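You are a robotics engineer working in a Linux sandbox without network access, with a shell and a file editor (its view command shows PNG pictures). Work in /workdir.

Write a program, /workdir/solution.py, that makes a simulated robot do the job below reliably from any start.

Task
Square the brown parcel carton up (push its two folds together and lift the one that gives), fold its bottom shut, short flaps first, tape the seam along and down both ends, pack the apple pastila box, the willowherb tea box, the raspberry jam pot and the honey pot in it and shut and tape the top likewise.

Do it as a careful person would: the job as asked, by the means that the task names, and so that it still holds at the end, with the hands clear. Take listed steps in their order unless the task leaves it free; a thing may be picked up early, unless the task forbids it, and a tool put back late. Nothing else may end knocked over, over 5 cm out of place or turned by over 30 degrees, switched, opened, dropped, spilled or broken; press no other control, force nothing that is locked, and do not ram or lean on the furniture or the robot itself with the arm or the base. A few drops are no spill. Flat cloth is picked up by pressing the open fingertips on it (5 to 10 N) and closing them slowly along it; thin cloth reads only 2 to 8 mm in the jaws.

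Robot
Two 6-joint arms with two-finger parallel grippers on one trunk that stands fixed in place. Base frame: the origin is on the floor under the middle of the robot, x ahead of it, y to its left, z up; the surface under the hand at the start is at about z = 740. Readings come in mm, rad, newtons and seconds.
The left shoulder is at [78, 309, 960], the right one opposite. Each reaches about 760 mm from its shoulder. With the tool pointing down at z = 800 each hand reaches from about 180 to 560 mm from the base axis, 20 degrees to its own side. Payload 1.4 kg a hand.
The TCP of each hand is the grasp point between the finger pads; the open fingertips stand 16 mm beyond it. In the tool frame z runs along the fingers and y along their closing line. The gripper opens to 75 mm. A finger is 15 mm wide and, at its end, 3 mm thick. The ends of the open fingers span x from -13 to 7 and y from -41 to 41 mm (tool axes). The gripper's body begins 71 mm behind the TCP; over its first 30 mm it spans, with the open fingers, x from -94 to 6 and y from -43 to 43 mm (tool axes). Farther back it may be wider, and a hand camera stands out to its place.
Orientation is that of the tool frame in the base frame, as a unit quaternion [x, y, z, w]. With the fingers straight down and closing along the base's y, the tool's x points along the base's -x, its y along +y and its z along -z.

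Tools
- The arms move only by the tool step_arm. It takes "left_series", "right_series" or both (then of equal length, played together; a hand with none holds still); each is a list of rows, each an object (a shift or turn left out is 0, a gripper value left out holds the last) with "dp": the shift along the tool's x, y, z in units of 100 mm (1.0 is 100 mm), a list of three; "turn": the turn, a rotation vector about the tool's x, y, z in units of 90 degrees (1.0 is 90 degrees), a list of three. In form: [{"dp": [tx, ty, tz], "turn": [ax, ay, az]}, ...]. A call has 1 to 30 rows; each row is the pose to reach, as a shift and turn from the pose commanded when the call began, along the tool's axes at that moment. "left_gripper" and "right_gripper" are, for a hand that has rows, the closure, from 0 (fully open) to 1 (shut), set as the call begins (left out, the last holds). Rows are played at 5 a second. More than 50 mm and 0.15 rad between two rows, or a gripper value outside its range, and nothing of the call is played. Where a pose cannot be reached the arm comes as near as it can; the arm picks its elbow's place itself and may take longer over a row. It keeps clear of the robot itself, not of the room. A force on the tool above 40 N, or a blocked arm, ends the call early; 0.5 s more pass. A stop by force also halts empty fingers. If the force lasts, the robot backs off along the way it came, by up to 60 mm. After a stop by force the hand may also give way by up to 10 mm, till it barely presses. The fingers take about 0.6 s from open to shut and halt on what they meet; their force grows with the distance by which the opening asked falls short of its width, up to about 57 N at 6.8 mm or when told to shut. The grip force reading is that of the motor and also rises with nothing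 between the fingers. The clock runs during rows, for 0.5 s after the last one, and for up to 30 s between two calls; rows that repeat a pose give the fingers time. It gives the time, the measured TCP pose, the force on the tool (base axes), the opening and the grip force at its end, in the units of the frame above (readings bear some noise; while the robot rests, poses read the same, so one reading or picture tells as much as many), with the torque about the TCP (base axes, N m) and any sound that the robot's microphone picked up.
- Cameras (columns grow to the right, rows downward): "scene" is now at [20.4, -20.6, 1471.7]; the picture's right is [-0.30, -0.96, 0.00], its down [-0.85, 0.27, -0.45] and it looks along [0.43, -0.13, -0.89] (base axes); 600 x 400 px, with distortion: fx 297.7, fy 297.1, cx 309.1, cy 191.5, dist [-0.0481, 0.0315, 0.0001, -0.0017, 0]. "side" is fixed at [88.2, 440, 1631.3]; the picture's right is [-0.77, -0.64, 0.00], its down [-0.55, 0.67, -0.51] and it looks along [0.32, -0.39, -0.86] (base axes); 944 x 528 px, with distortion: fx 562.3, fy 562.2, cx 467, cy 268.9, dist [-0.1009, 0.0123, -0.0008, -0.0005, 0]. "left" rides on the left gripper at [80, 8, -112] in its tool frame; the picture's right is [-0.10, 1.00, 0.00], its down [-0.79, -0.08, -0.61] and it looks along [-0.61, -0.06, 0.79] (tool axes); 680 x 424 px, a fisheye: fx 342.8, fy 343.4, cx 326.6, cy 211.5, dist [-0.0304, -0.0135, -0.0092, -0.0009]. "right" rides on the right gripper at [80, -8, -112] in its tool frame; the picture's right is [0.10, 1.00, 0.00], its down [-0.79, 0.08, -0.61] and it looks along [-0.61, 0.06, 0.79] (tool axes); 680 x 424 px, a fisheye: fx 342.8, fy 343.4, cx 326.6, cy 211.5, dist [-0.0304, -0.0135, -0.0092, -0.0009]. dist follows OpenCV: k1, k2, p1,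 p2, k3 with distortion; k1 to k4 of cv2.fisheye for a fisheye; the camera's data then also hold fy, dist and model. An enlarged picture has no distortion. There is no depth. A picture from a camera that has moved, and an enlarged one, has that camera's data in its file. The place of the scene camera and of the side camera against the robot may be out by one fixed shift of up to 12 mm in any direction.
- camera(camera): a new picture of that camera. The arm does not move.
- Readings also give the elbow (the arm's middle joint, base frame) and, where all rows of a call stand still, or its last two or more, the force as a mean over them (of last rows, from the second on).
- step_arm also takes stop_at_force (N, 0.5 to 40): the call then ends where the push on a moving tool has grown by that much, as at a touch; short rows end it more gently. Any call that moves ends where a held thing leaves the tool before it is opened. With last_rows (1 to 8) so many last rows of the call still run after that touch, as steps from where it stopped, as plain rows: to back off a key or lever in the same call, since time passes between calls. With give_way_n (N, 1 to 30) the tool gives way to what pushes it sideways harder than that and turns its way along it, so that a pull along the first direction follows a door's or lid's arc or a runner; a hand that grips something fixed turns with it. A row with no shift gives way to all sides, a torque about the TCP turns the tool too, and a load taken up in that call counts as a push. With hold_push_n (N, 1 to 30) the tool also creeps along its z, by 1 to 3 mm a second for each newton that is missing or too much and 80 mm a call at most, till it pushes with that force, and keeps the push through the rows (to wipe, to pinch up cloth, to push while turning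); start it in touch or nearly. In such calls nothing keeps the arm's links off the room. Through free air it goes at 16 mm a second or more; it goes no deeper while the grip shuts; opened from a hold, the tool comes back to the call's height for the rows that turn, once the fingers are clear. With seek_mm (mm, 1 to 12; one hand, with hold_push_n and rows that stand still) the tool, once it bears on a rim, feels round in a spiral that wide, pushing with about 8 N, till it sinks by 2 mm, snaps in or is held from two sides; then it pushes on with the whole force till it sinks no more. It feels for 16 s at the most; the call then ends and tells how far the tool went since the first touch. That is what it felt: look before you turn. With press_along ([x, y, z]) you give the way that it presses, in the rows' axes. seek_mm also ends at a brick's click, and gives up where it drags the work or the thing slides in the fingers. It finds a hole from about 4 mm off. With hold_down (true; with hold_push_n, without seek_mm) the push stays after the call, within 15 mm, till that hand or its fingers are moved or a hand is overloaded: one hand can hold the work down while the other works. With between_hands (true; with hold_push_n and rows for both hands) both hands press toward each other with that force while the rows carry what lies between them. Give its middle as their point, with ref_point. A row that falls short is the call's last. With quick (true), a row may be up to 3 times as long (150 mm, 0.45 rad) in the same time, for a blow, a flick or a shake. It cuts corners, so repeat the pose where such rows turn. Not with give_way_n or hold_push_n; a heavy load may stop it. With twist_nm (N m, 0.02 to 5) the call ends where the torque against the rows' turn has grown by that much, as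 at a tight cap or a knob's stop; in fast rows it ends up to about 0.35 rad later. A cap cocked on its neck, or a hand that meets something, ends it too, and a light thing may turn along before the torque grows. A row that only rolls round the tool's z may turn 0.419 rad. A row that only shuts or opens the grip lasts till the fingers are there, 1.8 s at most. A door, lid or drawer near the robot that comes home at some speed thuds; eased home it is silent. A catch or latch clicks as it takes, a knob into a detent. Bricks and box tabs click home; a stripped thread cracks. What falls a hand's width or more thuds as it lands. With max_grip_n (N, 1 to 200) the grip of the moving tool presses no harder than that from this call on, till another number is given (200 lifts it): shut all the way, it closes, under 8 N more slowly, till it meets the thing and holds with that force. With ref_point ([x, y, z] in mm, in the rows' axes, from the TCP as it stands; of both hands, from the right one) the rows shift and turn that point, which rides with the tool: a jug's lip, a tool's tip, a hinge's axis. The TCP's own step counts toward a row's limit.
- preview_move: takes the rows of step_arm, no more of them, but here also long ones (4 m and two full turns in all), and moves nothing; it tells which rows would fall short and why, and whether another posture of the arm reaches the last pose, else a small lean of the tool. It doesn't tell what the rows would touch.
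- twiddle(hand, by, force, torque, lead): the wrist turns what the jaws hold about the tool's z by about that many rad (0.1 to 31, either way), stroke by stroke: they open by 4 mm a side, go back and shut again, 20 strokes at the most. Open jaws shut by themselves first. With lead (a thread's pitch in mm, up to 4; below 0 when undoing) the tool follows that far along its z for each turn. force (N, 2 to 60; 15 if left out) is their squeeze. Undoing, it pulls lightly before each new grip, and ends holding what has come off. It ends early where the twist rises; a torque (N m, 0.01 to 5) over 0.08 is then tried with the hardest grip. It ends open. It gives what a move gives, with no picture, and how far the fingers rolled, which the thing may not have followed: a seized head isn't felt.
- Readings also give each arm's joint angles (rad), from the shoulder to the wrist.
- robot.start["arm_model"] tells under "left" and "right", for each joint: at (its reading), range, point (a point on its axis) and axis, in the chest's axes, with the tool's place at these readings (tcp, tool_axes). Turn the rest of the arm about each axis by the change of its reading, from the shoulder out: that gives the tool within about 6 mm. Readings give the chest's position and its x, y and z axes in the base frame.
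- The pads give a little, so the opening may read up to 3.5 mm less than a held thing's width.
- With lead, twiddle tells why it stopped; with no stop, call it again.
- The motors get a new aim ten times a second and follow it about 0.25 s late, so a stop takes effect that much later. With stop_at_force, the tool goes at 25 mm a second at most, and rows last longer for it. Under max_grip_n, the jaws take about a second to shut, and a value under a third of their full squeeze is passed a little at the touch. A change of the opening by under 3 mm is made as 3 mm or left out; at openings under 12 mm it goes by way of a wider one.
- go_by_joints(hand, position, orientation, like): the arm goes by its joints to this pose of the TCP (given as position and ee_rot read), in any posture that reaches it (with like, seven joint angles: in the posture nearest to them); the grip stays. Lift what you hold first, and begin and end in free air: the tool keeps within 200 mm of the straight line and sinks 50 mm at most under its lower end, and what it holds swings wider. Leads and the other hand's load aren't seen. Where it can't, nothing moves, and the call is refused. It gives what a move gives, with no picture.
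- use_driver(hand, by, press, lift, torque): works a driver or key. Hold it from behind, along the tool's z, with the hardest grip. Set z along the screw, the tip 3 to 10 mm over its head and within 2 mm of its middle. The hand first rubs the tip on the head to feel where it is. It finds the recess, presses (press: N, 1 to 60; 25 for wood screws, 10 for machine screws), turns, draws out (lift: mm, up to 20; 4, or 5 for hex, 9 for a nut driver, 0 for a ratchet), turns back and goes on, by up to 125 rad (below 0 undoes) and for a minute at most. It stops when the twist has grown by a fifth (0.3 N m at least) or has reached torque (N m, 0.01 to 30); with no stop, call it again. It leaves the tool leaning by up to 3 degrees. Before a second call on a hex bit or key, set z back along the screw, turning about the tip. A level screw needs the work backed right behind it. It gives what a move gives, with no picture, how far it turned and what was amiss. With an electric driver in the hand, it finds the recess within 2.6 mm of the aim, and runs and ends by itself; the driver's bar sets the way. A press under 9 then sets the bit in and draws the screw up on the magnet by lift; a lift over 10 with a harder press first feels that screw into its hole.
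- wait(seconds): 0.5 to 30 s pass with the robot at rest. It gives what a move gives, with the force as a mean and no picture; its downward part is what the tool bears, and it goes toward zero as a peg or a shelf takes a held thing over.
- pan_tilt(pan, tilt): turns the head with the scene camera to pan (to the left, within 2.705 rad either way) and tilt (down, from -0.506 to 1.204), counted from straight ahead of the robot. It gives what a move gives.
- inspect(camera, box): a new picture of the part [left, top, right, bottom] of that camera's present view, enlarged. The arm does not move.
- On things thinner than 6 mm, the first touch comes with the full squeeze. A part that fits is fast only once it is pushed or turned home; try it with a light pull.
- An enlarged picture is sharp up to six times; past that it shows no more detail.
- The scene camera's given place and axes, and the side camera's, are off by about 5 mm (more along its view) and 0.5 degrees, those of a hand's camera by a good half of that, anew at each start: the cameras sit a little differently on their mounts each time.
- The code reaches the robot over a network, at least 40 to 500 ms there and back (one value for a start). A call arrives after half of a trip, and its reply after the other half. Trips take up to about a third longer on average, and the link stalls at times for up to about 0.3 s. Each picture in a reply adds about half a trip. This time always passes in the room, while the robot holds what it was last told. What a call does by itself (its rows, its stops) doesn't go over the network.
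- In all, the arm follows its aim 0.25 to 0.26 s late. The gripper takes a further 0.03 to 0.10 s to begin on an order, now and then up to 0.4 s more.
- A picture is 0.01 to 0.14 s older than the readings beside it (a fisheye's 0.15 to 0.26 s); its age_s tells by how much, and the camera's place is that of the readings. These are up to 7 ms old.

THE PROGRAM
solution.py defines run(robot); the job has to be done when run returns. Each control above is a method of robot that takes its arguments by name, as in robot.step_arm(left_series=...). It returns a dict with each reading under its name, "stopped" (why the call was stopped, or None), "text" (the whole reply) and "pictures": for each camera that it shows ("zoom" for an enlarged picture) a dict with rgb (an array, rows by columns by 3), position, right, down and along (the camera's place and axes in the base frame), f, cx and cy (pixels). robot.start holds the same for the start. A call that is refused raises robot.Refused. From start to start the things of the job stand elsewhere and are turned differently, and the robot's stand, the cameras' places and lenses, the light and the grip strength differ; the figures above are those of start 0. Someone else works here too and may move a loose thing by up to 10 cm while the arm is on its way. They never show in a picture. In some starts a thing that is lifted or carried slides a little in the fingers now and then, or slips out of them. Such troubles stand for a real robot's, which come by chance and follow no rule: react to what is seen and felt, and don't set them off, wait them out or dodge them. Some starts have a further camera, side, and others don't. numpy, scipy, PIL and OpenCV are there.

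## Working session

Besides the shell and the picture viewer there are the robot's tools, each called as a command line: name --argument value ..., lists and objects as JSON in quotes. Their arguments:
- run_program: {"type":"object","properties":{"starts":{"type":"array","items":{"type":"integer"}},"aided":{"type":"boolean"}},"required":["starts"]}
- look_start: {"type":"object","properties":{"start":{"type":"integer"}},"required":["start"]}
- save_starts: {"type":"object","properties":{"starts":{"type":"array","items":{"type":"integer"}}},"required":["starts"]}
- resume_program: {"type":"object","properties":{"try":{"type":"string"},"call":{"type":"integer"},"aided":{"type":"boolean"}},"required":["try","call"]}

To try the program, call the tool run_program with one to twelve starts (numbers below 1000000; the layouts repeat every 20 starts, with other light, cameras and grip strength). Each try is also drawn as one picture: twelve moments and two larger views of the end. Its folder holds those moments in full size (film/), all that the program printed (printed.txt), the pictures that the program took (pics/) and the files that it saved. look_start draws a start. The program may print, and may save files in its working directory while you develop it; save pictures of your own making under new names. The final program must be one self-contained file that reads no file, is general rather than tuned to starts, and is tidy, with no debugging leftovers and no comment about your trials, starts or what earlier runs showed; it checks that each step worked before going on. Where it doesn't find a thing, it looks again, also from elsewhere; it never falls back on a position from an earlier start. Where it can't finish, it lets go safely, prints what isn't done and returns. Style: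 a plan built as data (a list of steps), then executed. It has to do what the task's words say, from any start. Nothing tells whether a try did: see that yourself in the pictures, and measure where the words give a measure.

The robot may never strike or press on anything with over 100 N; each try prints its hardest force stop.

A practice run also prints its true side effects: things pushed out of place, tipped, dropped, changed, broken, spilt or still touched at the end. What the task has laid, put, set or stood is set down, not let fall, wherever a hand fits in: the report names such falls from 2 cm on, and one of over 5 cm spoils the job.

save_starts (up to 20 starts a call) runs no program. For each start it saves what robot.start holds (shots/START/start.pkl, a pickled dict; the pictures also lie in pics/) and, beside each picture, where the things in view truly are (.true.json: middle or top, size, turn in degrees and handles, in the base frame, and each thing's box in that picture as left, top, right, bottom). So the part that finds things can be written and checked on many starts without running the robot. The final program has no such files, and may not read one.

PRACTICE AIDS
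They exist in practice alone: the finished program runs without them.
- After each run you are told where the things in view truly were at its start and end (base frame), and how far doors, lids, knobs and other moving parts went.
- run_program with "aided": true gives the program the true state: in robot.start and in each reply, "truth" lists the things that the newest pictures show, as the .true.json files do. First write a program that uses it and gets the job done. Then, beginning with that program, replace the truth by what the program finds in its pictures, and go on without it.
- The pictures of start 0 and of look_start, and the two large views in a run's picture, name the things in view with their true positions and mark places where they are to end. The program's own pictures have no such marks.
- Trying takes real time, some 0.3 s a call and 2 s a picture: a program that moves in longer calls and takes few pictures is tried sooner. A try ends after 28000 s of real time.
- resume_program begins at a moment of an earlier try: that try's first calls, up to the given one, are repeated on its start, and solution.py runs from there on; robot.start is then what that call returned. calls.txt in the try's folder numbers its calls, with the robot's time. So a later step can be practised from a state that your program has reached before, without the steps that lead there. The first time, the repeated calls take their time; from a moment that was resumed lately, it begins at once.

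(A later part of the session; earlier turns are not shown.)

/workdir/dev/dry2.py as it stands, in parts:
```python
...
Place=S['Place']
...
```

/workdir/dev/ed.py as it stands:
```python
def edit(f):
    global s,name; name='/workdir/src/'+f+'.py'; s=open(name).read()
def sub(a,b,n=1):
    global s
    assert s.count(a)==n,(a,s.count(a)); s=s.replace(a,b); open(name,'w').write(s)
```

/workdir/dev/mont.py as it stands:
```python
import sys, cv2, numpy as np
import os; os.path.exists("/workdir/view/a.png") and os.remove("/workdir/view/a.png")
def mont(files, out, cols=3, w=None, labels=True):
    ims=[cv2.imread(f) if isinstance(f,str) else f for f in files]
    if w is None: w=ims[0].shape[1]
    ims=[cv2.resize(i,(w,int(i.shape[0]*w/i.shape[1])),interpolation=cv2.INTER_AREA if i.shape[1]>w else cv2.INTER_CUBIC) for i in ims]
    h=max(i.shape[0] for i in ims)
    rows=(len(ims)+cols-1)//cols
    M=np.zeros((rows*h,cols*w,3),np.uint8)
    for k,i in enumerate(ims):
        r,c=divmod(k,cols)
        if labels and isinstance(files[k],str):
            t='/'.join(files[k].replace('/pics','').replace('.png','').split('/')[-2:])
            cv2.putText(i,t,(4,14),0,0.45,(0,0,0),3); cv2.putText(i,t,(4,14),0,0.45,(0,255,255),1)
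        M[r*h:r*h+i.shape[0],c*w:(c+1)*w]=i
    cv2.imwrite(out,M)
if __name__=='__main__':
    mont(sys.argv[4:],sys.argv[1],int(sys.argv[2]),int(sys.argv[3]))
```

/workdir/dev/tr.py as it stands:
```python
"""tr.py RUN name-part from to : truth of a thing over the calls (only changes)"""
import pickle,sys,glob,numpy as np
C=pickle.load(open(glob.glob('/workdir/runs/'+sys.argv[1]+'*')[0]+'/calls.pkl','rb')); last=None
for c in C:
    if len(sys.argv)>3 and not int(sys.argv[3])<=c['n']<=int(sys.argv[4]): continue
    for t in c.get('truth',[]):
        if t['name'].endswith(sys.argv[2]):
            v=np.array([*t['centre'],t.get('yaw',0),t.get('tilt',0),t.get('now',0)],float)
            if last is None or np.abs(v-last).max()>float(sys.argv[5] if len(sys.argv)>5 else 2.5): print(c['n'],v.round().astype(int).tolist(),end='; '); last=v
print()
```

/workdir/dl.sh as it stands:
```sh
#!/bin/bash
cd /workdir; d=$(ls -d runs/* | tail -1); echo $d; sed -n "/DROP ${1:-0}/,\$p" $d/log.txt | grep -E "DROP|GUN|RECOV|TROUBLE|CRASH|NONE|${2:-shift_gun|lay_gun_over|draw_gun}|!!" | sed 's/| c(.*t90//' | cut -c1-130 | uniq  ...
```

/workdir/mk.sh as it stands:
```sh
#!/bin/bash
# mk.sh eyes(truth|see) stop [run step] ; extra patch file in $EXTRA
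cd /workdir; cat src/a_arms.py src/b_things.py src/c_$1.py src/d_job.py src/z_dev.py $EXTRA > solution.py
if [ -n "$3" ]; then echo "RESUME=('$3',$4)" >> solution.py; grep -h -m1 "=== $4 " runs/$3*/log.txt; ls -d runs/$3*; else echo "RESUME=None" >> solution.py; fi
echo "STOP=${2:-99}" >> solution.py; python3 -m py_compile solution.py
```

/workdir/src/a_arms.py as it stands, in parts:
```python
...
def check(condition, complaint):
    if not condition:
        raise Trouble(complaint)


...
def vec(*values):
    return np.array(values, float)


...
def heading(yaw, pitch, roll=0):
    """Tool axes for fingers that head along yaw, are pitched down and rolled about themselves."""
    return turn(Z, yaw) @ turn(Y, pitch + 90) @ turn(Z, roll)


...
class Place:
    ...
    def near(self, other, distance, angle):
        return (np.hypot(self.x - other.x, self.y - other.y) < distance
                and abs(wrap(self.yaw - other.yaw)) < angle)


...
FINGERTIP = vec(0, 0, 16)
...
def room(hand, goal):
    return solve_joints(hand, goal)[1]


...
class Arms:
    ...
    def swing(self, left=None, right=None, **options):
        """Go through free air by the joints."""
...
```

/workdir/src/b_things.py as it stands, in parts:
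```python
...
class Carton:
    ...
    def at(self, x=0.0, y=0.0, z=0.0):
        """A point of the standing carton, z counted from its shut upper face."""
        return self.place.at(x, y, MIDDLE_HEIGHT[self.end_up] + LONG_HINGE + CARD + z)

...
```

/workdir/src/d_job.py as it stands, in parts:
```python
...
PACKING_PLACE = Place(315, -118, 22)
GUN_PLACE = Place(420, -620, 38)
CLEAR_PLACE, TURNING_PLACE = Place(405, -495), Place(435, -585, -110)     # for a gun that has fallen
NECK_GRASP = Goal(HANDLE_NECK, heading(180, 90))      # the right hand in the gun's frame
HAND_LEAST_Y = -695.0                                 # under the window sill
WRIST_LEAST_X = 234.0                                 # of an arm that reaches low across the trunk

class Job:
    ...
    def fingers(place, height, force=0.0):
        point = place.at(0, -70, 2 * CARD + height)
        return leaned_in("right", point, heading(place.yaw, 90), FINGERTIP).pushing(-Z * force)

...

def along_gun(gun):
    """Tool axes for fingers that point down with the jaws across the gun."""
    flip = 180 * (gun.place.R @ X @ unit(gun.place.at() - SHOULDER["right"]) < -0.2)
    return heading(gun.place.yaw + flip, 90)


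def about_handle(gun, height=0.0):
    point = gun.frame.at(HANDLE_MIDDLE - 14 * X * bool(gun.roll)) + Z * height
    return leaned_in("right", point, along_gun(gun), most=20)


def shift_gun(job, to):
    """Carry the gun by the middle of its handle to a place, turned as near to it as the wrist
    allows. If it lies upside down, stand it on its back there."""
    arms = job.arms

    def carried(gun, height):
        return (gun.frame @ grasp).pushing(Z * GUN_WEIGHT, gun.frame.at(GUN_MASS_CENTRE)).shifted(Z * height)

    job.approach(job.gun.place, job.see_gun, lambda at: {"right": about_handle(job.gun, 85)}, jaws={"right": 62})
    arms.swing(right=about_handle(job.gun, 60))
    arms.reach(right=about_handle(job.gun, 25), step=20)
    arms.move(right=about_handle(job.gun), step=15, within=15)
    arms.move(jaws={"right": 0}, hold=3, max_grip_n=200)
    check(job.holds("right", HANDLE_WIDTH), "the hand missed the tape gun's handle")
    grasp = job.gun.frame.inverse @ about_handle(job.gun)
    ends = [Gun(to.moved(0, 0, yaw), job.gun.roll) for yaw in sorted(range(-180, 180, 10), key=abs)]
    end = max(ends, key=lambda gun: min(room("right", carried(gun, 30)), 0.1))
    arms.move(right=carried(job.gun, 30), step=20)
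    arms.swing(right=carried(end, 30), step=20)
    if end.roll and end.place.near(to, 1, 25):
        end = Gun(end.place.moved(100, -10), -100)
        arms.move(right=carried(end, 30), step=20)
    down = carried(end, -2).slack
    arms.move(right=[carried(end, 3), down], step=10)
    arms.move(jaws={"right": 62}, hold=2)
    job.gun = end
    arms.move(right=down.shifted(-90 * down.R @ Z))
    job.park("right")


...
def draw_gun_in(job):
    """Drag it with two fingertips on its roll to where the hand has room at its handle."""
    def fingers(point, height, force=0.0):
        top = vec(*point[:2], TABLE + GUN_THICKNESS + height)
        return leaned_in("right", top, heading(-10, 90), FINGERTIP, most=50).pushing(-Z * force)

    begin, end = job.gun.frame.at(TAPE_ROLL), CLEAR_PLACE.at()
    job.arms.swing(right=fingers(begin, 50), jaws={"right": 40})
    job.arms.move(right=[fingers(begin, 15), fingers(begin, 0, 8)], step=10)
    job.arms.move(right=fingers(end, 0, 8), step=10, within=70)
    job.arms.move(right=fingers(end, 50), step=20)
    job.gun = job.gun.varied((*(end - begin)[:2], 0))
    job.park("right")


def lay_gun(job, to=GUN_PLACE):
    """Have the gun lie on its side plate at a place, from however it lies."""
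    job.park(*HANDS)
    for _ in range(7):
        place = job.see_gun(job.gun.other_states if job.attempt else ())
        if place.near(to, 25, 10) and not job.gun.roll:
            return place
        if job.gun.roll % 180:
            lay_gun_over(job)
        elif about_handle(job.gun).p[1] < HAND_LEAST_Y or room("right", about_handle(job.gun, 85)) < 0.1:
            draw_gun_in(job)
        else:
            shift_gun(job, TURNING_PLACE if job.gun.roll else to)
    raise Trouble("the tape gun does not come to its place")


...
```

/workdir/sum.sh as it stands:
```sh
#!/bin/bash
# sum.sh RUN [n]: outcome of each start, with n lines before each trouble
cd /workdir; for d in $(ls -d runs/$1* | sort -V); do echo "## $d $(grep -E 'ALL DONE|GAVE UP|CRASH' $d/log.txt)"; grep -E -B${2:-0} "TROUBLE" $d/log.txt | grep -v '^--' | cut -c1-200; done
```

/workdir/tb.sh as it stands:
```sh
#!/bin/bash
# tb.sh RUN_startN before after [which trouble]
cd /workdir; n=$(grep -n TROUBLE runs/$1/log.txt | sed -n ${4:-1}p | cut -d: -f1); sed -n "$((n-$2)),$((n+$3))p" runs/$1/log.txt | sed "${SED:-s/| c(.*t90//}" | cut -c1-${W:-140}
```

```bash
cd /workdir && sed -n '/DROP 5/,/TROUBLE/p' runs/103_start34/log.txt | sed 's/| c(.*t90//' | cut -c1-120; python3 dev/tr.py 103_start34 'radio' 0 999 0.6
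```

```text
DROP 5 0.7 (481,-746,769) 74.0 0
[401] . see carton (438,-168,-2) err(-3,2,1) k88 f(85,86,37,34) 1.0/0.90 1.0/0.45 1.0/0.35 1.0/0.51
[402] . see tape gun (471,-749,74) err(-10,-3,0) 1.0/0.11 1.0/0.87 1.0/0.11 1.0/0.87
   GUN roll 0 true ('(481,-746,769)', 74.0, 0)
[403] draw_gun_in:1336 R(475,-714,848) e(1,-1,4) F(-4,4,0) o40 
[404] draw_gun_in:1337 R(472,-710,800) e(-2,2,6) F(-3,1,9) o40 
[405] draw_gun_in:1338 R(416,-513,796) e(11,-18,2) F(2,-4,9) o40  fb38 rb85
[406] draw_gun_in:1339 R(403,-497,842) e(-2,-2,-2) F(-1,1,-1) o40  bb36 fb38 rb85
[407] park:931 R(190,-573,973) e(-1,0,-2) F(1,-3,1) o40  rb85
[408] . see tape gun (415,-548,77) err(-8,0,0) 1.0/0.81 1.0/0.81 1.0/0.42 1.0/0.41
   GUN roll 0 true ('(423,-548,769)', 77.0, 0)
[409] approach:937 R(413,-632,835) e(-1,-1,2) F(-4,4,0) o62  rb85
[410] . see tape gun (416,-547,77) err(-7,1,0) 0.9/0.83
   GUN roll 0 true ('(423,-548,769)', 77.0, 0)
[411] shift_gun:1296 R(415,-633,810) e(1,-3,2) F(0,1,0) o62  rb85
[412] shift_gun:1297 R(416,-632,776) e(2,-3,3) F(-4,4,0) o62  rb85
[413] shift_gun:1297 R(417,-633,776) e(3,-4,3) F(0,-1,1) o62  rb85
[414] shift_gun:1297 R(416,-631,774) e(2,-2,1) F(-1,1,1) o62  rb85
[415] shift_gun:1298 R(411,-625,747) e(-3,4,-1) F(2,-2,0) o62  rb85
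[416] shift_gun:1299 R(413,-625,745) e(-1,4,-3) F(-1,0,3) o22  rb85
[417] shift_gun:1304 R(411,-624,770) e(-3,5,-8) F(-1,2,-4) o22  rb85
[418] shift_gun:1305 R(371,-682,773) e(3,1,-5) F(4,-4,-4) o22 
[419] shift_gun:1310 R(365,-687,746) e(-3,-4,0) F(-1,1,-1) o22 
[420] shift_gun:1311 R(366,-687,746) e(-2,-4,0) F(1,-1,0) o62 
[421] shift_gun:1313 R(363,-673,788) e(-4,10,-48) F(-2,0,-21) o63 
TROUBLE the right hand is held up
159 [490, -854, 986, -180, 0, 0]; 418 [490, -855, 986, -179, 0, 0]; 
```

```bash
cd /workdir && python3 - <<'E'
exec(open('/workdir/dev/ed.py').read())
edit('d_job')
sub("HAND_LEAST_Y = -695.0                                 # under the window sill\n","SILL_Y = -785.0                                       # the edge of the window sill\n")
sub("GUN_PLACE = Place(420, -620, 38)","GUN_PLACE = Place(422, -608, 38)")
sub('''def along_gun(gun):''','''def room_at_window(goal):
    """The room of the right arm, or that of its hand to the window sill (100 mm) if that is less."""
    outmost = min(goal.at(vec(*spot))[1] for spot in ((-100, 62, -70), (-100, -62, -70), (100, 0, -119)))
    return min(room("right", goal), (outmost - SILL_Y) / 100)


def along_gun(gun):''')
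sub('''min(room("right", carried(gun, 30)), 0.1)''','''min(room_at_window(carried(gun, 30)), 0.1)''')
sub('''about_handle(job.gun).p[1] < HAND_LEAST_Y or room("right", about_handle(job.gun, 85)) < 0.1:''','''min(room_at_window(about_handle(job.gun, height)) for height in (0, 85)) < 0.1:''')
sub("place.near(to, 25, 10) and not job.gun.roll","place.near(to, 20, 8) and not job.gun.roll")
sub('''    job.arms.swing(right=fingers(begin, 50), jaws={"right": 40})''','''    check(room_at_window(fingers(begin, 15)) > 0, "the tape gun lies out of reach")
    job.arms.swing(right=fingers(begin, 50), jaws={"right": 30})''')
sub("heading(-10, 90), FINGERTIP, most=50","heading(10, 90), FINGERTIP, most=50")
E
./mk.sh see; python3 dev/dry2.py 0 2>&1 | tail -30
```

```text
START 0
   !! gap (24, 'cam', 'honey', '+10')    [53] set_corners:1075 L(409,
   !! gap (24, 'heel', 'shelf+10')    [58] stand_carton:1097 L(274
   !! gap (24, 'heel', 'shelf+10')    [59] stand_carton:1097 L(274
   !! gap (24, 'heel', 'shelf+10')    [60] stand_carton:1097 L(274
   !! gap (20, 'finger', 'carton+10')    [69] approach:937 R(419,-79,
   !! gap (14, 'finger', 'carton+10')    [77] fold_right_flap:1202 L(
   !! gap (-29, 'finger', 'carton+10')    [166] leave_end_walls:1126 L
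   !! gap (24, 'heel', 'shelf+10')    [170] stand_carton:1097 L(27
   !! gap (24, 'heel', 'shelf+10')    [171] stand_carton:1097 L(27
   !! gap (24, 'heel', 'shelf+10')    [172] stand_carton:1097 L(27
   !! gap (20, 'heel', 'honey', '+10')    [184] pick_good:1548 L(514,9
   !! gap (20, 'heel', 'honey', '+10')    [185] pick_good:1549 L(514,9
   !! gap (-13, 'cam', 'carton+10')    [248] leave_end_walls:1126 L
   !! gap (14, 'finger', 'carton+10')    [259] fold_right_flap:1202 L
=== 48 @353 ALL DONE t=825
```

```bash
cd /workdir
./mk.sh see
```

```text
(no output)
```

run_program --starts '[37,38,39,40,42,43]' --aided true

```text
start 37: the program ran to its end; ended at 793 s after 390 calls; force stops 0; side effects: none; picture: runs/104_start37/film.png
truly, at the start (base frame, mm): brown parcel carton middle [422.0, -179.0, 742.0], turned -71.0 degrees; apple pastila box middle [528.0, 114.0, 765.0], turned -119.0 degrees; brown parcel carton inside top [380.0, -194.0, 813.0], turned -71.0 degrees; willowherb tea box middle [602.0, 74.0, 783.0], turned -119.0 degrees; raspberry jam pot middle [472.0, 195.0, 785.0], turned -119.0 degrees; honey pot middle [430.0, 118.0, 785.0], turned -119.0 degrees; brown parcel carton left bottom flap middle [334.0, -178.0, 748.0], turned to 0.0 degrees (shut 90.0, open 0.0); brown parcel carton front bottom flap middle [341.0, -208.0, 742.0], turned to 0.0 degrees (shut 90.0, open 0.0); brown parcel carton left wall middle [412.0, -151.0, 748.0], turned to 2.0 degrees (shut 90.0, open 0.0); brown parcel carton back bottom flap middle [387.0, -340.0, 751.0], turned to 0.0 degrees (shut 90.0, open 0.0); brown parcel carton back wall middle [468.0, -311.0, 751.0], turned to 178.0 degrees (shut 90.0, open 0.0); brown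 parcel carton left top flap middle [490.0, -124.0, 748.0], turned to 0.0 degrees (shut 90.0, open 0.0); brown parcel carton front top flap middle [504.0, -151.0, 742.0], turned to 0.0 degrees (shut 90.0, open 0.0); brown parcel carton back top flap middle [550.0, -283.0, 751.0], turned to 0.0 degrees (shut 90.0, open 0.0); red tape gun middle [452.0, -572.0, 769.0], turned -2.0 degrees
truly, at the end (base frame, mm): brown parcel carton middle [389.0, -94.0, 792.0], turned -69.0 degrees; apple pastila box middle [276.0, -90.0, 765.0], turned -70.0 degrees; brown parcel carton inside top [322.0, -120.0, 748.0], turned -69.0 degrees; willowherb tea box middle [632.0, 68.0, 783.0], turned -114.0 degrees; raspberry jam pot middle [473.0, 195.0, 785.0], turned -119.0 degrees; honey pot middle [431.0, 118.0, 785.0], turned -119.0 degrees; radio tuning knob middle [391.0, -803.0, 946.0], turned to 0.0 degrees (shut 0.0, open 270.0); red tape gun middle [435.0, -603.0, 769.0], turned 38.0 degrees; radio volume knob middle [438.0, -803.0, 946.0], turned to 0.0 degrees (shut 0.0, open 270.0); brown parcel carton right top flap middle [359.0, -215.0, 875.0], turned to -0.0 degrees (shut 90.0, open 0.0); radio middle [490.0, -854.0, 986.0], turned 180.0 degrees; brown parcel carton right wall middle [358.0, -215.0, 792.0], turned to 90.2 degrees (shut 90.0, open 0.0); brown parcel carton back top flap middle [255.0, -145.0, 879.0], turned to 1.0 degrees (shut 90.0, open 0.0)
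truly, parts that move: brown parcel carton left bottom flap turns from 90 (shut) to 0 (open) degrees: 0 at the start, -0.7 to 102.7 on the way, 89.9 at the end; brown parcel carton front bottom flap turns from 90 (shut) to 0 (open) degrees: 0 at the start, -1.3 to 90.3 on the way, 90.2 at the end; brown parcel carton left wall turns from 90 (shut) to 0 (open) degrees: 2 at the start, 2 to 135 on the way, 90.2 at the end; brown parcel carton back bottom flap turns from 90 (shut) to 0 (open) degrees: 0 at the start, -3.6 to 90.3 on the way, 90.2 at the end; brown parcel carton back wall turns from 90 (shut) to 0 (open) degrees: 178 at the start, 45 to 178 on the way, 89.8 at the end; brown parcel carton left top flap turns from 90 (shut) to 0 (open) degrees: 0 at the start, -0.3 to 2.4 on the way, -0.3 at the end; brown parcel carton front top flap turns from 90 (shut) to 0 (open) degrees: 0 at the start, -2.7 to 1.5 on the way, 0.4 at the end; brown parcel carton back top flap turns from 90 (shut) to 0 (open) degrees: 0 at the start, 0 to 9.8 on the way, 1 at the end

start 38: the program ran to its end; ended at 945 s after 466 calls; force stops 0; side effects: none; picture: runs/104_start38/film.png
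truly, at the start (base frame, mm): brown parcel carton middle [459.0, -155.0, 742.0], turned -79.0 degrees; apple pastila box middle [487.0, 106.0, 765.0], turned -91.0 degrees; brown parcel carton inside top [415.0, -164.0, 813.0], turned -79.0 degrees; willowherb tea box middle [571.0, 105.0, 783.0], turned -91.0 degrees; raspberry jam pot middle [400.0, 152.0, 785.0], turned -91.0 degrees; honey pot middle [398.0, 64.0, 785.0], turned -91.0 degrees; brown parcel carton front bottom flap middle [374.0, -172.0, 742.0], turned to 0.0 degrees (shut 90.0, open 0.0); brown parcel carton left bottom flap middle [372.0, -141.0, 748.0], turned to 0.0 degrees (shut 90.0, open 0.0); brown parcel carton back bottom flap middle [401.0, -309.0, 751.0], turned to 0.0 degrees (shut 90.0, open 0.0); brown parcel carton right bottom flap middle [410.0, -338.0, 744.0], turned to -0.0 degrees (shut 90.0, open 0.0); brown parcel carton left wall middle [453.0, -125.0, 748.0], turned to 2.0 degrees (shut 90.0, open 0.0); brown parcel carton back wall middle [485.0, -292.0, 751.0], turned to 178.0 degrees (shut 90.0, open 0.0); brown parcel carton right wall middle [491.0, -322.0, 744.0], turned to 2.0 degrees (shut 90.0, open 0.0); brown parcel carton left top flap middle [534.0, -110.0, 748.0], turned to 0.0 degrees (shut 90.0, open 0.0); brown parcel carton front top flap middle [543.0, -138.0, 742.0], turned to 0.0 degrees (shut 90.0, open 0.0); brown parcel carton back top flap middle [570.0, -276.0, 751.0], turned to 0.0 degrees (shut 90.0, open 0.0)
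truly, at the end (base frame, mm): brown parcel carton middle [520.0, -196.0, 792.0], turned -94.0 degrees; apple pastila box middle [417.0, -144.0, 765.0], turned -94.0 degrees; brown parcel carton inside top [449.0, -191.0, 748.0], turned -94.0 degrees; willowherb tea box middle [481.0, -140.0, 782.0], turned -98.0 degrees; raspberry jam pot middle [408.0, -249.0, 784.0], turned -82.0 degrees; honey pot middle [478.0, -250.0, 784.0], turned 100.0 degrees; radio tuning knob middle [391.0, -803.0, 946.0], turned to 0.0 degrees (shut 0.0, open 270.0); red tape gun middle [481.0, -563.0, 769.0], turned 6.0 degrees; radio middle [490.0, -854.0, 986.0], turned 180.0 degrees; brown parcel carton right wall middle [442.0, -293.0, 792.0], turned to 89.9 degrees (shut 90.0, open 0.0); brown parcel carton right top flap middle [444.0, -257.0, 839.0], turned to 90.0 degrees (shut 90.0, open 0.0)
truly, parts that move: brown parcel carton front bottom flap turns from 90 (shut) to 0 (open) degrees: 0 at the start, -0.3 to 90.3 on the way, 90 at the end; brown parcel carton left bottom flap turns from 90 (shut) to 0 (open) degrees: 0 at the start, -0.5 to 103.5 on the way, 89.7 at the end; brown parcel carton back bottom flap turns from 90 (shut) to 0 (open) degrees: 0 at the start, -2.8 to 90.3 on the way, 90 at the end; brown parcel carton right bottom flap turns from 90 (shut) to 0 (open) degrees: -0 at the start, -0 to 103.3 on the way, 89.7 at the end; brown parcel carton left wall turns from 90 (shut) to 0 (open) degrees: 2 at the start, 2 to 135 on the way, 89.9 at the end; brown parcel carton back wall turns from 90 (shut) to 0 (open) degrees: 178 at the start, 45 to 178 on the way, 90.1 at the end; brown parcel carton right wall turns from 90 (shut) to 0 (open) degrees: 2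 at the start, 2 to 135 on the way, 89.9 at the end; brown parcel carton left top flap turns from 90 (shut) to 0 (open) degrees: 0 at the start, -0.4 to 104.9 on the way, 90 at the end

start 39: the program ran to its end; ended at 918 s after 450 calls; force stops 0; side effects: none; picture: runs/104_start39/film.png
truly, at the start (base frame, mm): brown parcel carton middle [420.0, -174.0, 742.0], turned -100.0 degrees; apple pastila box middle [506.0, 99.0, 765.0], turned -68.0 degrees; brown parcel carton inside top [376.0, -166.0, 813.0], turned -100.0 degrees; willowherb tea box middle [583.0, 131.0, 783.0], turned -68.0 degrees; raspberry jam pot middle [408.0, 106.0, 785.0], turned -68.0 degrees; honey pot middle [441.0, 24.0, 785.0], turned -68.0 degrees; brown parcel carton front bottom flap middle [335.0, -159.0, 742.0], turned to 0.0 degrees (shut 90.0, open 0.0); brown parcel carton left bottom flap middle [344.0, -130.0, 748.0], turned to 0.0 degrees (shut 90.0, open 0.0); brown parcel carton left wall middle [425.0, -145.0, 748.0], turned to 2.0 degrees (shut 90.0, open 0.0); brown parcel carton back bottom flap middle [310.0, -297.0, 751.0], turned to 0.0 degrees (shut 90.0, open 0.0); brown parcel carton back wall middle [395.0, -312.0, 751.0], turned to 178.0 degrees (shut 90.0, open 0.0); brown parcel carton left top flap middle [506.0, -159.0, 748.0], turned to 0.0 degrees (shut 90.0, open 0.0); brown parcel carton front top flap middle [505.0, -190.0, 742.0], turned to 0.0 degrees (shut 90.0, open 0.0); brown parcel carton back top flap middle [480.0, -327.0, 751.0], turned to 0.0 degrees (shut 90.0, open 0.0); parcel goods board middle [498.0, 96.0, 744.0], turned -68.0 degrees
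truly, at the end (base frame, mm): brown parcel carton middle [515.0, -188.0, 792.0], turned -92.0 degrees; apple pastila box middle [412.0, -141.0, 765.0], turned -91.0 degrees; brown parcel carton inside top [443.0, -186.0, 748.0], turned -92.0 degrees; willowherb tea box middle [475.0, -131.0, 782.0], turned -101.0 degrees; raspberry jam pot middle [405.0, -239.0, 784.0], turned -58.0 degrees; honey pot middle [471.0, -241.0, 784.0], turned 122.0 degrees; radio tuning knob middle [391.0, -803.0, 946.0], turned to 0.0 degrees (shut 0.0, open 270.0); red tape gun middle [490.0, -581.0, 769.0], turned -19.0 degrees; radio middle [490.0, -854.0, 986.0], turned 180.0 degrees; brown parcel carton right wall middle [439.0, -288.0, 792.0], turned to 89.9 degrees (shut 90.0, open 0.0); brown parcel carton right top flap middle [441.0, -252.0, 839.0], turned to 90.0 degrees (shut 90.0, open 0.0)
truly, parts that move: brown parcel carton front bottom flap turns from 90 (shut) to 0 (open) degrees: 0 at the start, -0.3 to 90.3 on the way, 90 at the end; brown parcel carton left bottom flap turns from 90 (shut) to 0 (open) degrees: 0 at the start, -1.3 to 108.3 on the way, 89.7 at the end; brown parcel carton left wall turns from 90 (shut) to 0 (open) degrees: 2 at the start, 2 to 135 on the way, 89.9 at the end; brown parcel carton back bottom flap turns from 90 (shut) to 0 (open) degrees: 0 at the start, -6.9 to 90.3 on the way, 90 at the end; brown parcel carton back wall turns from 90 (shut) to 0 (open) degrees: 178 at the start, 45 to 178 on the way, 90.1 at the end; brown parcel carton left top flap turns from 90 (shut) to 0 (open) degrees: 0 at the start, -0.1 to 106.9 on the way, 90 at the end; brown parcel carton front top flap turns from 90 (shut) to 0 (open) degrees: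 0 at the start, -3.8 to 90.3 on the way, 90.3 at the end; brown parcel carton back top flap turns from 90 (shut) to 0 (open) degrees: 0 at the start, -0.9 to 90.4 on the way, 90.3 at the end

start 40: the program ran to its end; ended at 1054 s after 518 calls; force stops 0; side effects: none; picture: runs/104_start40/film.png
truly, at the start (base frame, mm): apple pastila box middle [515.0, 89.0, 765.0], turned -97.0 degrees; brown parcel carton inside top [425.0, -145.0, 813.0], turned -114.0 degrees; willowherb tea box middle [599.0, 78.0, 783.0], turned -97.0 degrees; raspberry jam pot middle [434.0, 144.0, 785.0], turned -97.0 degrees; honey pot middle [422.0, 57.0, 785.0], turned -97.0 degrees; brown parcel carton front bottom flap middle [387.0, -128.0, 742.0], turned to 0.0 degrees (shut 90.0, open 0.0); brown parcel carton left bottom flap middle [403.0, -102.0, 748.0], turned to 0.0 degrees (shut 90.0, open 0.0); brown parcel carton back bottom flap middle [331.0, -256.0, 751.0], turned to 0.0 degrees (shut 90.0, open 0.0); brown parcel carton right bottom flap middle [322.0, -285.0, 744.0], turned to -0.0 degrees (shut 90.0, open 0.0); brown parcel carton left wall middle [478.0, -135.0, 748.0], turned to 2.0 degrees (shut 90.0, open 0.0); brown parcel carton back wall middle [410.0, -291.0, 751.0], turned to 178.0 degrees (shut 90.0, open 0.0); brown parcel carton right wall middle [397.0, -319.0, 744.0], turned to 2.0 degrees (shut 90.0, open 0.0); brown parcel carton left top flap middle [554.0, -169.0, 748.0], turned to 0.0 degrees (shut 90.0, open 0.0); brown parcel carton front top flap middle [545.0, -198.0, 742.0], turned to 0.0 degrees (shut 90.0, open 0.0); brown parcel carton back top flap middle [489.0, -326.0, 751.0], turned to 0.0 degrees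 (shut 90.0, open 0.0); brown parcel carton right top flap middle [473.0, -352.0, 744.0], turned to -0.0 degrees (shut 90.0, open 0.0)
truly, at the end (base frame, mm): brown parcel carton middle [514.0, -176.0, 792.0], turned -88.0 degrees; apple pastila box middle [407.0, -135.0, 765.0], turned -88.0 degrees; brown parcel carton inside top [443.0, -178.0, 748.0], turned -88.0 degrees; willowherb tea box middle [478.0, -117.0, 782.0], turned -87.0 degrees; honey pot middle [481.0, -238.0, 784.0], turned 101.0 degrees; radio tuning knob middle [392.0, -802.0, 946.0], turned to 0.0 degrees (shut 0.0, open 270.0); radio volume knob middle [438.0, -802.0, 946.0], turned to 0.0 degrees (shut 0.0, open 270.0); red tape gun middle [464.0, -566.0, 769.0], turned 29.0 degrees; radio middle [490.0, -854.0, 986.0], turned -180.0 degrees; brown parcel carton right wall middle [446.0, -280.0, 792.0], turned to 89.9 degrees (shut 90.0, open 0.0); brown parcel carton right top flap middle [445.0, -244.0, 839.0], turned to 90.0 degrees (shut 90.0, open 0.0)
truly, parts that move: brown parcel carton front bottom flap turns from 90 (shut) to 0 (open) degrees: 0 at the start, -0.1 to 90.3 on the way, 90 at the end; brown parcel carton left bottom flap turns from 90 (shut) to 0 (open) degrees: 0 at the start, -0.7 to 104.2 on the way, 89.7 at the end; brown parcel carton back bottom flap turns from 90 (shut) to 0 (open) degrees: 0 at the start, -3.8 to 90.3 on the way, 90 at the end; brown parcel carton right bottom flap turns from 90 (shut) to 0 (open) degrees: -0 at the start, -0 to 109.6 on the way, 89.7 at the end; brown parcel carton left wall turns from 90 (shut) to 0 (open) degrees: 2 at the start, 2 to 135 on the way, 89.9 at the end; brown parcel carton back wall turns from 90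 (shut) to 0 (open) degrees: 178 at the start, 45 to 178 on the way, 90.1 at the end; brown parcel carton right wall turns from 90 (shut) to 0 (open) degrees: 2 at the start, 2 to 135 on the way, 89.9 at the end; brown parcel carton left top flap turns from 90 (shut) to 0 (open) degrees: 0 at the start, 0 to 104 on the way, 90 at the end

start 42: the program ran to its end; ended at 1296 s after 604 calls; force stops 0; side effects: none; picture: runs/104_start42/film.png
truly, at the start (base frame, mm): brown parcel carton middle [441.0, -173.0, 742.0], turned -102.0 degrees; apple pastila box middle [530.0, 130.0, 765.0], turned -86.0 degrees; brown parcel carton inside top [398.0, -164.0, 813.0], turned -102.0 degrees; willowherb tea box middle [613.0, 136.0, 783.0], turned -86.0 degrees; raspberry jam pot middle [439.0, 168.0, 785.0], turned -86.0 degrees; honey pot middle [445.0, 80.0, 785.0], turned -86.0 degrees; brown parcel carton left bottom flap middle [367.0, -127.0, 748.0], turned to 0.0 degrees (shut 90.0, open 0.0); brown parcel carton front bottom flap middle [357.0, -155.0, 742.0], turned to 0.0 degrees (shut 90.0, open 0.0); brown parcel carton left wall middle [448.0, -144.0, 748.0], turned to 2.0 degrees (shut 90.0, open 0.0); brown parcel carton back bottom flap middle [328.0, -292.0, 751.0], turned to 0.0 degrees (shut 90.0, open 0.0); brown parcel carton right bottom flap middle [326.0, -323.0, 744.0], turned to -0.0 degrees (shut 90.0, open 0.0); brown parcel carton back wall middle [412.0, -310.0, 751.0], turned to 178.0 degrees (shut 90.0, open 0.0); brown parcel carton left top flap middle [528.0, -161.0, 748.0], turned to 0.0 degrees (shut 90.0, open 0.0); brown parcel carton front top flap middle [526.0, -191.0, 742.0], turned to 0.0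 degrees (shut 90.0, open 0.0); brown parcel carton right wall middle [406.0, -340.0, 744.0], turned to 2.0 degrees (shut 90.0, open 0.0); brown parcel carton back top flap middle [497.0, -328.0, 751.0], turned to 0.0 degrees (shut 90.0, open 0.0)
truly, at the end (base frame, mm): brown parcel carton middle [508.0, -175.0, 792.0], turned -87.0 degrees; apple pastila box middle [400.0, -137.0, 765.0], turned -87.0 degrees; brown parcel carton inside top [436.0, -179.0, 748.0], turned -87.0 degrees; willowherb tea box middle [458.0, -120.0, 782.0], turned -87.0 degrees; raspberry jam pot middle [412.0, -237.0, 784.0], turned -53.0 degrees; honey pot middle [472.0, -235.0, 784.0], turned 117.0 degrees; radio tuning knob middle [392.0, -802.0, 946.0], turned to 0.0 degrees (shut 0.0, open 270.0); radio volume knob middle [438.0, -802.0, 946.0], turned to 0.0 degrees (shut 0.0, open 270.0); red tape gun middle [491.0, -529.0, 769.0], turned 116.0 degrees; radio middle [490.0, -854.0, 986.0], turned -180.0 degrees; brown parcel carton right wall middle [442.0, -281.0, 792.0], turned to 89.8 degrees (shut 90.0, open 0.0); brown parcel carton right top flap middle [440.0, -245.0, 839.0], turned to 90.0 degrees (shut 90.0, open 0.0)
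truly, parts that move: brown parcel carton left bottom flap turns from 90 (shut) to 0 (open) degrees: 0 at the start, -0.9 to 106.7 on the way, 89.7 at the end; brown parcel carton front bottom flap turns from 90 (shut) to 0 (open) degrees: 0 at the start, -0.1 to 90.4 on the way, 90 at the end; brown parcel carton left wall turns from 90 (shut) to 0 (open) degrees: 2 at the start, 2 to 135 on the way, 89.8 at the end; brown parcel carton back bottom flap turns from 90 (shut) to 0 (open) degrees: 0 at the start, -2.8 to 90.3 on the way, 90 at the end; brown parcel carton right bottom flap turns from 90 (shut) to 0 (open) degrees: -0 at the start, -0 to 112.4 on the way, 89.7 at the end; brown parcel carton back wall turns from 90 (shut) to 0 (open) degrees: 178 at the start, 45 to 178 on the way, 90.2 at the end; brown parcel carton left top flap turns from 90 (shut) to 0 (open) degrees: 0 at the start, -0.2 to 106 on the way, 90 at the end; brown parcel carton front top flap turns from 90 (shut) to 0 (open) degrees: 0 at the start, -1.4 to 90.3 on the way, 90.3 at the end

start 43: the program ran to its end; ended at 446 s after 195 calls; force stops 0; side effects: none; picture: runs/104_start43/film.png
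truly, at the start (base frame, mm): brown parcel carton middle [425.0, -174.0, 742.0], turned -101.0 degrees; apple pastila box middle [518.0, 111.0, 765.0], turned -83.0 degrees; brown parcel carton inside top [381.0, -166.0, 813.0], turned -101.0 degrees; willowherb tea box middle [601.0, 121.0, 783.0], turned -83.0 degrees; raspberry jam pot middle [425.0, 144.0, 785.0], turned -83.0 degrees; honey pot middle [436.0, 56.0, 785.0], turned -83.0 degrees; brown parcel carton front bottom flap middle [340.0, -158.0, 742.0], turned to 0.0 degrees (shut 90.0, open 0.0); brown parcel carton left bottom flap middle [349.0, -129.0, 748.0], turned to 0.0 degrees (shut 90.0, open 0.0); brown parcel carton back bottom flap middle [314.0, -296.0, 751.0], turned to 0.0 degrees (shut 90.0, open 0.0); brown parcel carton left wall middle [430.0, -144.0, 748.0], turned to 2.0 degrees (shut 90.0, open 0.0); brown parcel carton back wall middle [399.0, -312.0, 751.0], turned to 178.0 degrees (shut 90.0, open 0.0); brown parcel carton left top flap middle [511.0, -160.0, 748.0], turned to 0.0 degrees (shut 90.0, open 0.0); brown parcel carton front top flap middle [510.0, -190.0, 742.0], turned to 0.0 degrees (shut 90.0, open 0.0); brown parcel carton back top flap middle [484.0, -327.0, 751.0], turned to 0.0 degrees (shut 90.0, open 0.0); brown parcel carton right top flap middle [475.0, -356.0, 744.0], turned to -0.0 degrees (shut 90.0, open 0.0); parcel goods board middle [510.0, 110.0, 744.0], turned -83.0 degrees
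truly, at the end (base frame, mm): brown parcel carton middle [371.0, -170.0, 861.0], turned -92.0 degrees; apple pastila box middle [518.0, 111.0, 765.0], turned -83.0 degrees; brown parcel carton inside top [443.0, -172.0, 906.0], turned -92.0 degrees; willowherb tea box middle [601.0, 121.0, 783.0], turned -83.0 degrees; raspberry jam pot middle [425.0, 144.0, 785.0], turned -83.0 degrees; honey pot middle [436.0, 56.0, 785.0], turned -83.0 degrees; parcel goods board middle [510.0, 110.0, 744.0], turned -83.0 degrees; red tape gun middle [419.0, -589.0, 789.0], turned 101.0 degrees; radio tuning knob middle [391.0, -803.0, 946.0], turned to 0.0 degrees (shut 0.0, open 270.0); radio volume knob middle [438.0, -803.0, 946.0], turned to 0.0 degrees (shut 0.0, open 270.0); brown parcel carton right wall middle [440.0, -274.0, 861.0], turned to 89.9 degrees (shut 90.0, open 0.0); radio middle [490.0, -854.0, 986.0], turned 180.0 degrees; brown parcel carton right bottom flap middle [441.0, -238.0, 910.0], turned to 86.7 degrees (shut 90.0, open 0.0); brown parcel carton right top flap middle [440.0, -274.0, 779.0], turned to -0.1 degrees (shut 90.0, open 0.0); brown parcel carton left top flap middle [447.0, -71.0, 779.0], turned to 1.3 degrees (shut 90.0, open 0.0); brown parcel carton left wall middle [447.0, -70.0, 861.0], turned to 89.9 degrees (shut 90.0, open 0.0)
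truly, parts that move: brown parcel carton front bottom flap turns from 90 (shut) to 0 (open) degrees: 0 at the start, -0.6 to 90.3 on the way, 50.2 at the end; brown parcel carton left bottom flap turns from 90 (shut) to 0 (open) degrees: 0 at the start, -1.5 to 106 on the way, 86.7 at the end; brown parcel carton back bottom flap turns from 90 (shut) to 0 (open) degrees: 0 at the start, -3.9 to 90.3 on the way, 50.3 at the end; brown parcel carton left wall turns from 90 (shut) to 0 (open) degrees: 2 at the start, 2 to 135 on the way, 89.9 at the end; brown parcel carton back wall turns from 90 (shut) to 0 (open) degrees: 178 at the start, 45 to 178 on the way, 90.1 at the end; brown parcel carton left top flap turns from 90 (shut) to 0 (open) degrees: 0 at the start, 0 to 1.5 on the way, 1.3 at the end; brown parcel carton front top flap turns from 90 (shut) to 0 (open) degrees: 0 at the start, -2.2 to 2.1 on the way, -0.2 at the end; brown parcel carton back top flap turns from 90 (shut) to 0 (open) degrees: 0 at the start, -0.4 to 6.2 on the way, 1.1 at the end
```

```bash
cd /workdir && ./sum.sh 104 1
```

```text
## runs/104_start37 GAVE UP
[172] take_gun:1422 R(480,-612,1011) e(26,-137,-118) F(1,0,0) o0 | c(364,-179,861) y-1 t90 bb35 rb85 stopped in row 12 (right hand): the held thing left the tool; the commanded pose is now the measure
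TROUBLE shut and tape the bottom: a move was stopped (stopped in row 12 (right hand): the held thing left the tool; the commanded pose is now the measured one)
[209] take_gun:1422 R(495,-583,1061) e(44,-110,-66) F(-1,-1,0) o0 | c(364,-179,861) y-1 t90 bb35 rb85 heard: thud stopped in row 14 (right hand): the held thing left the tool; the commanded pose is no
TROUBLE shut and tape the bottom: a move was stopped (stopped in row 14 (right hand): the held thing left the tool; the commanded pose is now the measured one)
[346] pick_good:1548 L(612,61,836) e(7,-9,50) F(-4,-2,14) o75 | c(389,-94,792) y21 t90
TROUBLE pack the willowherb tea box: the left hand is held up
[359] pick_good:1548 L(622,61,838) e(13,-8,52) F(-4,1,13) o75 | c(389,-94,792) y21 t90
TROUBLE pack the willowherb tea box: the left hand is held up
[372] pick_good:1548 L(632,57,840) e(12,-9,54) F(-6,1,14) o75 | c(389,-94,792) y21 t90
TROUBLE pack the willowherb tea box: the left hand is held up
[383] pick_good:1547 L(642,54,846) e(12,-8,14) F(3,-3,7) o75 | c(389,-94,792) y21 t90
TROUBLE pack the willowherb tea box: the left hand is held up
## runs/104_start38 === 48 @464 ALL DONE t=941
## runs/104_start39 === 48 @448 ALL DONE t=915
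## runs/104_start40 === 48 @516 ALL DONE t=1048
[432] put_gun:1430 R(466,-474,1130) e(-1,-2,34) F(-1,1,0) o0 | c(514,-176,792) y2 t90 heard: thud stopped in row 4 (right hand): the held thing left the tool; the commanded pose is now the measured on
TROUBLE shut and tape the top: a move was stopped (stopped in row 4 (right hand): the held thing left the tool; the commanded pose is now the measured one)
[453] park:931 R(191,-572,972) e(0,0,-2) F(-1,2,-2) o16 | c(514,-176,792) y2 t90
TROUBLE put the tape gun back: the tape gun is not seen as it should be
[488] shift_gun:1319 R(515,-486,802) e(-8,5,-33) F(1,0,-3) o62 | c(514,-176,792) y2 t90
TROUBLE put the tape gun back: the right hand is held up
## runs/104_start42 GAVE UP
[291] pick_good:1554 L(440,173,862) e(0,1,-40) F(-2,1,0) o24 | c(376,-85,793) y21 t90 stopped in row 4 (left hand): the held thing left the tool; the commanded pose is now the measured one
TROUBLE pack the raspberry jam pot: a move was stopped (stopped in row 4 (left hand): the held thing left the tool; the commanded pose is now the measured one)
[305] pick_good:1554 L(441,175,882) e(1,2,-20) F(2,-1,0) o24 | c(376,-85,793) y21 t90 stopped in row 6 (left hand): the held thing left the tool; the commanded pose is now the measured one
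TROUBLE pack the raspberry jam pot: a move was stopped (stopped in row 6 (left hand): the held thing left the tool; the commanded pose is now the measured one)
[465] put_gun:1431 R(508,-536,1072) e(112,114,194) F(-1,0,0) o0 | c(508,-175,792) y3 t90 heard: thud stopped in row 7 (right hand): the held thing left the tool; the commanded pose is now the measured
TROUBLE shut and tape the top: a move was stopped (stopped in row 7 (right hand): the held thing left the tool; the commanded pose is now the measured one)
[486] park:931 R(194,-572,973) e(3,0,-1) F(0,1,0) o16 | c(508,-175,792) y3 t90
TROUBLE put the tape gun back: the tape gun is not seen as it should be
[525] park:931 R(193,-578,978) e(2,-5,4) F(2,-2,2) o0 | c(508,-175,792) y3 t90
TROUBLE put the tape gun back: the tape gun does not come to its place
[563] park:931 R(191,-572,974) e(0,1,-1) F(1,-2,1) o0 | c(508,-175,792) y3 t90
TROUBLE put the tape gun back: the tape gun does not come to its place
[602] park:931 R(191,-572,970) e(0,1,-4) F(2,-2,1) o0 | c(508,-175,792) y3 t90
TROUBLE put the tape gun back: the tape gun does not come to its place
## runs/104_start43 GAVE UP
[181] tape_seam:1480 R(462,-349,1086) e(3,-2,29) F(0,0,0) o0 | c(371,-170,861) y-2 t90 bb74 fb79 lb89 rb89 heard: thud stopped in row 1 (right hand): the held thing left the tool; the commanded pose i
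TROUBLE shut and tape the bottom: a move was stopped (stopped in row 1 (right hand): the held thing left the tool; the commanded pose is now the measured one)
[188] park:931 L(332,435,863) e(49,-46,-102) F(1,0,0) o66 | c(371,-170,861) y-2 t90 fb50 rb87
TROUBLE shut and tape the bottom: the left hand is held up
[190] park:931 L(335,435,862) e(52,-47,-103) F(0,0,0) o75 | c(371,-170,861) y-2 t90 fb50 rb87
TROUBLE shut and tape the bottom: the left hand is held up
[192] park:931 L(333,436,861) e(51,-45,-103) F(0,0,-1) o75 | c(371,-170,861) y-2 t90 fb50 rb87
TROUBLE shut and tape the bottom: the left hand is held up
```

```bash
cd /workdir; W=260 ./tb.sh 104_start43 4 9; grep -n "^18[0-4]" runs/104_start43/calls.txt | cut -c1-200
```

```text
[178] tape_seam:1477 L(440,-124,918) e(-1,3,3) F(0,0,20) o50 
[179] . see carton (441,-182,-2) err(-2,-4,0) k89 f(90,90,90,90) 0.7/0.85
[180] tape_seam:1480 R(459,-348,1062) e(0,-1,6) F(-1,0,1) o22 
[181] tape_seam:1480 R(462,-349,1086) e(3,-2,29) F(0,0,0) o0  bb74 fb79 lb89 rb89 heard: thud stopped in row 1 (right hand): the held thing left the tool; the commanded pose is now the measured one
TROUBLE shut and tape the bottom: a move was stopped (stopped in row 1 (right hand): the held thing left the tool; the commanded pose is now the measured one)
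[182] back_off:1602 L(453,-154,1087) e(6,-14,149) F(0,-2,1) o66  bb50 fb50 lb87 rb87
[183] back_off:1602 R(462,-349,1086) e(0,0,0) F(0,0,-1) o16  bb50 fb50 lb87 rb87
[184] back_off:1605 R(406,-347,1091) e(-1,0,1) F(2,0,1) o16  bb50 fb50 lb87 rb87
[185] back_off:1609 R(405,-346,1093) e(-2,1,2) F(0,0,1) o16  bb50 fb50 lb87 rb87
[186] back_off:1610 R(249,-594,1087) e(2,1,-4) F(0,0,1) o16  bb50 fb50 lb87 rb87
[187] park:931 R(191,-571,974) e(0,1,0) F(0,1,-1) o16  bb50 fb50 lb87 rb87
[188] park:931 L(332,435,863) e(49,-46,-102) F(1,0,0) o66  fb50 rb87
TROUBLE shut and tape the bottom: the left hand is held up
[189] back_off:1602 L(403,357,795) e(72,-78,-68) F(0,-1,1) o75  rb87
180:180 413.8 s step_arm
181:181 415.3 s step_arm
182:182 417.4 s step_arm
183:183 419.0 s step_arm
184:184 420.4 s step_arm
```

```bash
cd /workdir && ./tb.sh 104_start37 9 0; ./tb.sh 104_start37 8 0 2;  python3 dev/tr.py 104_start37 'tea box'
```

```text
[164] . see tape gun (419,-608,39) err(-8,-5,1) 1.0/0.77 1.0/0.77
[165] approach:937 R(393,-650,847) e(-1,0,-1) F(-4,5,-1) o62  rb85
[166] . see tape gun (419,-608,39) err(-8,-5,1) 0.8/0.69 0.8/0.69
[167] take_gun:1415 R(394,-650,778) e(0,0,0) F(3,-2,1) o62  rb85
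[168] take_gun:1416 R(394,-651,748) e(-1,0,0) F(0,0,1) o62  rb85
[169] take_gun:1417 R(393,-650,746) e(-1,0,-2) F(0,2,2) o22  rb85
[170] . held (7,-2,-5)(0,0,0) 0.47/1.00 0.47/1.00
[171] take_gun:1421 R(389,-657,858) e(-1,-1,-5) F(-2,4,-6) o22  rb85
[172] take_gun:1422 R(480,-612,1011) e(26,-137,-118) F(1,0,0) o0  bb35 rb85 stopped in row 12 (right hand): the held thing left the tool; th
TROUBLE shut and tape the bottom: a move was stopped (stopped in row 12 (right hand): the held thing left the tool; the commanded pose is no
[202] take_gun:1415 R(408,-645,780) e(0,3,2) F(-1,1,1) o62  rb85
[203] take_gun:1415 R(407,-643,772) e(-1,5,-6) F(-2,3,0) o62  rb85
[204] take_gun:1415 R(410,-648,777) e(2,0,-1) F(-3,4,0) o62  rb85
[205] take_gun:1416 R(412,-651,753) e(4,-4,5) F(1,-1,1) o62  rb85
[206] take_gun:1417 R(411,-650,752) e(3,-2,4) F(-3,1,1) o22  rb85
[207] . held (5,-2,0)(0,0,0) 0.48/1.00 0.46/1.00
[208] take_gun:1421 R(406,-655,863) e(0,-2,-6) F(0,1,-5) o22  rb85
[209] take_gun:1422 R(495,-583,1061) e(44,-110,-66) F(-1,-1,0) o0  bb35 rb85 heard: thud stopped in row 14 (right hand): the held thing left
TROUBLE shut and tape the bottom: a move was stopped (stopped in row 14 (right hand): the held thing left the tool; the commanded pose is no
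1 [602, 74, 783, -119, 0, 0]; 346 [606, 73, 782, -118, 0, 0]; 356 [611, 71, 783, -117, 0, 0]; 359 [617, 71, 782, -117, 0, 0]; 369 [620, 70, 783, -116, 0, 0]; 372 [625, 70, 782, -116, 0, 0]; 382 [630, 67, 783, -115, 0, 0]; 383 [633, 67, 783, -114, 0, 0]; 
```

```bash
cd /workdir && ./tb.sh 104_start37 8 0 3; ./tb.sh 104_start37 6 0 4; grep -h -A7 "pick_good t" runs/0[789]*_start17/log.txt | grep -A5 -m1 "see willow" | cut -c1-100;  python3 dev/mont.py view/a.png 2 560 $(ls runs/104_start37/v34[0-5]_*.png)
```

```text
[339] . see willowherb tea box NONE 1.0/0.02 0.5/0.04
[340] . see willowherb tea box (601,70,-29) err(-1,-4,0) 1.0/0.00 1.0/0.86
[341] approach:937 L(603,61,889) e(-1,-7,-2) F(0,0,0) o75 
[342] . see willowherb tea box (603,71,-28) err(1,-3,1) 0.9/0.84
[343] pick_good:1547 L(609,60,841) e(4,-9,9) F(-3,2,1) o75 
[344] pick_good:1547 L(609,61,841) e(4,-8,9) F(1,-1,2) o75 
[345] pick_good:1547 L(610,62,840) e(4,-8,8) F(1,-3,4) o75 
[346] pick_good:1548 L(612,61,836) e(7,-9,50) F(-4,-2,14) o75 
TROUBLE pack the willowherb tea box: the left hand is held up
[354] approach:937 L(611,63,892) e(2,-5,0) F(-3,2,0) o75 
[355] . see willowherb tea box (607,70,-29) err(0,-3,-1) 0.8/0.65 0.8/0.65
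[356] pick_good:1547 L(617,62,842) e(8,-7,10) F(-1,0,1) o75 
[357] pick_good:1547 L(617,62,841) e(8,-7,10) F(-1,0,2) o75 
[358] pick_good:1547 L(617,63,841) e(8,-6,9) F(-1,0,6) o75 
[359] pick_good:1548 L(622,61,838) e(13,-8,52) F(-4,1,13) o75 
TROUBLE pack the willowherb tea box: the left hand is held up
[249] . see willowherb tea box NONE 1.0/0.00 0.1/0.00
[250] . see willowherb tea box (604,72,-29) err(2,-2,0) 1.0/0.03 1.0/0.81
[251] approach:873 L(606,69,893) e(-1,-1,1) F(-6,2,-2) o75 | c(382,-91,792) y21 t90
[252] . see willowherb tea box (604,72,-30) err(2,-2,-1) 0.5/0.87
[253] pick_good:1396 L(609,67,836) e(2,-3,4) F(-4,3,0) o75 | c(382,-91,792) y21 t90
[254] pick_good:1396 L(609,68,835) e(2,-2,3) F(1,-1,1) o75 | c(382,-91,792) y21 t90
```

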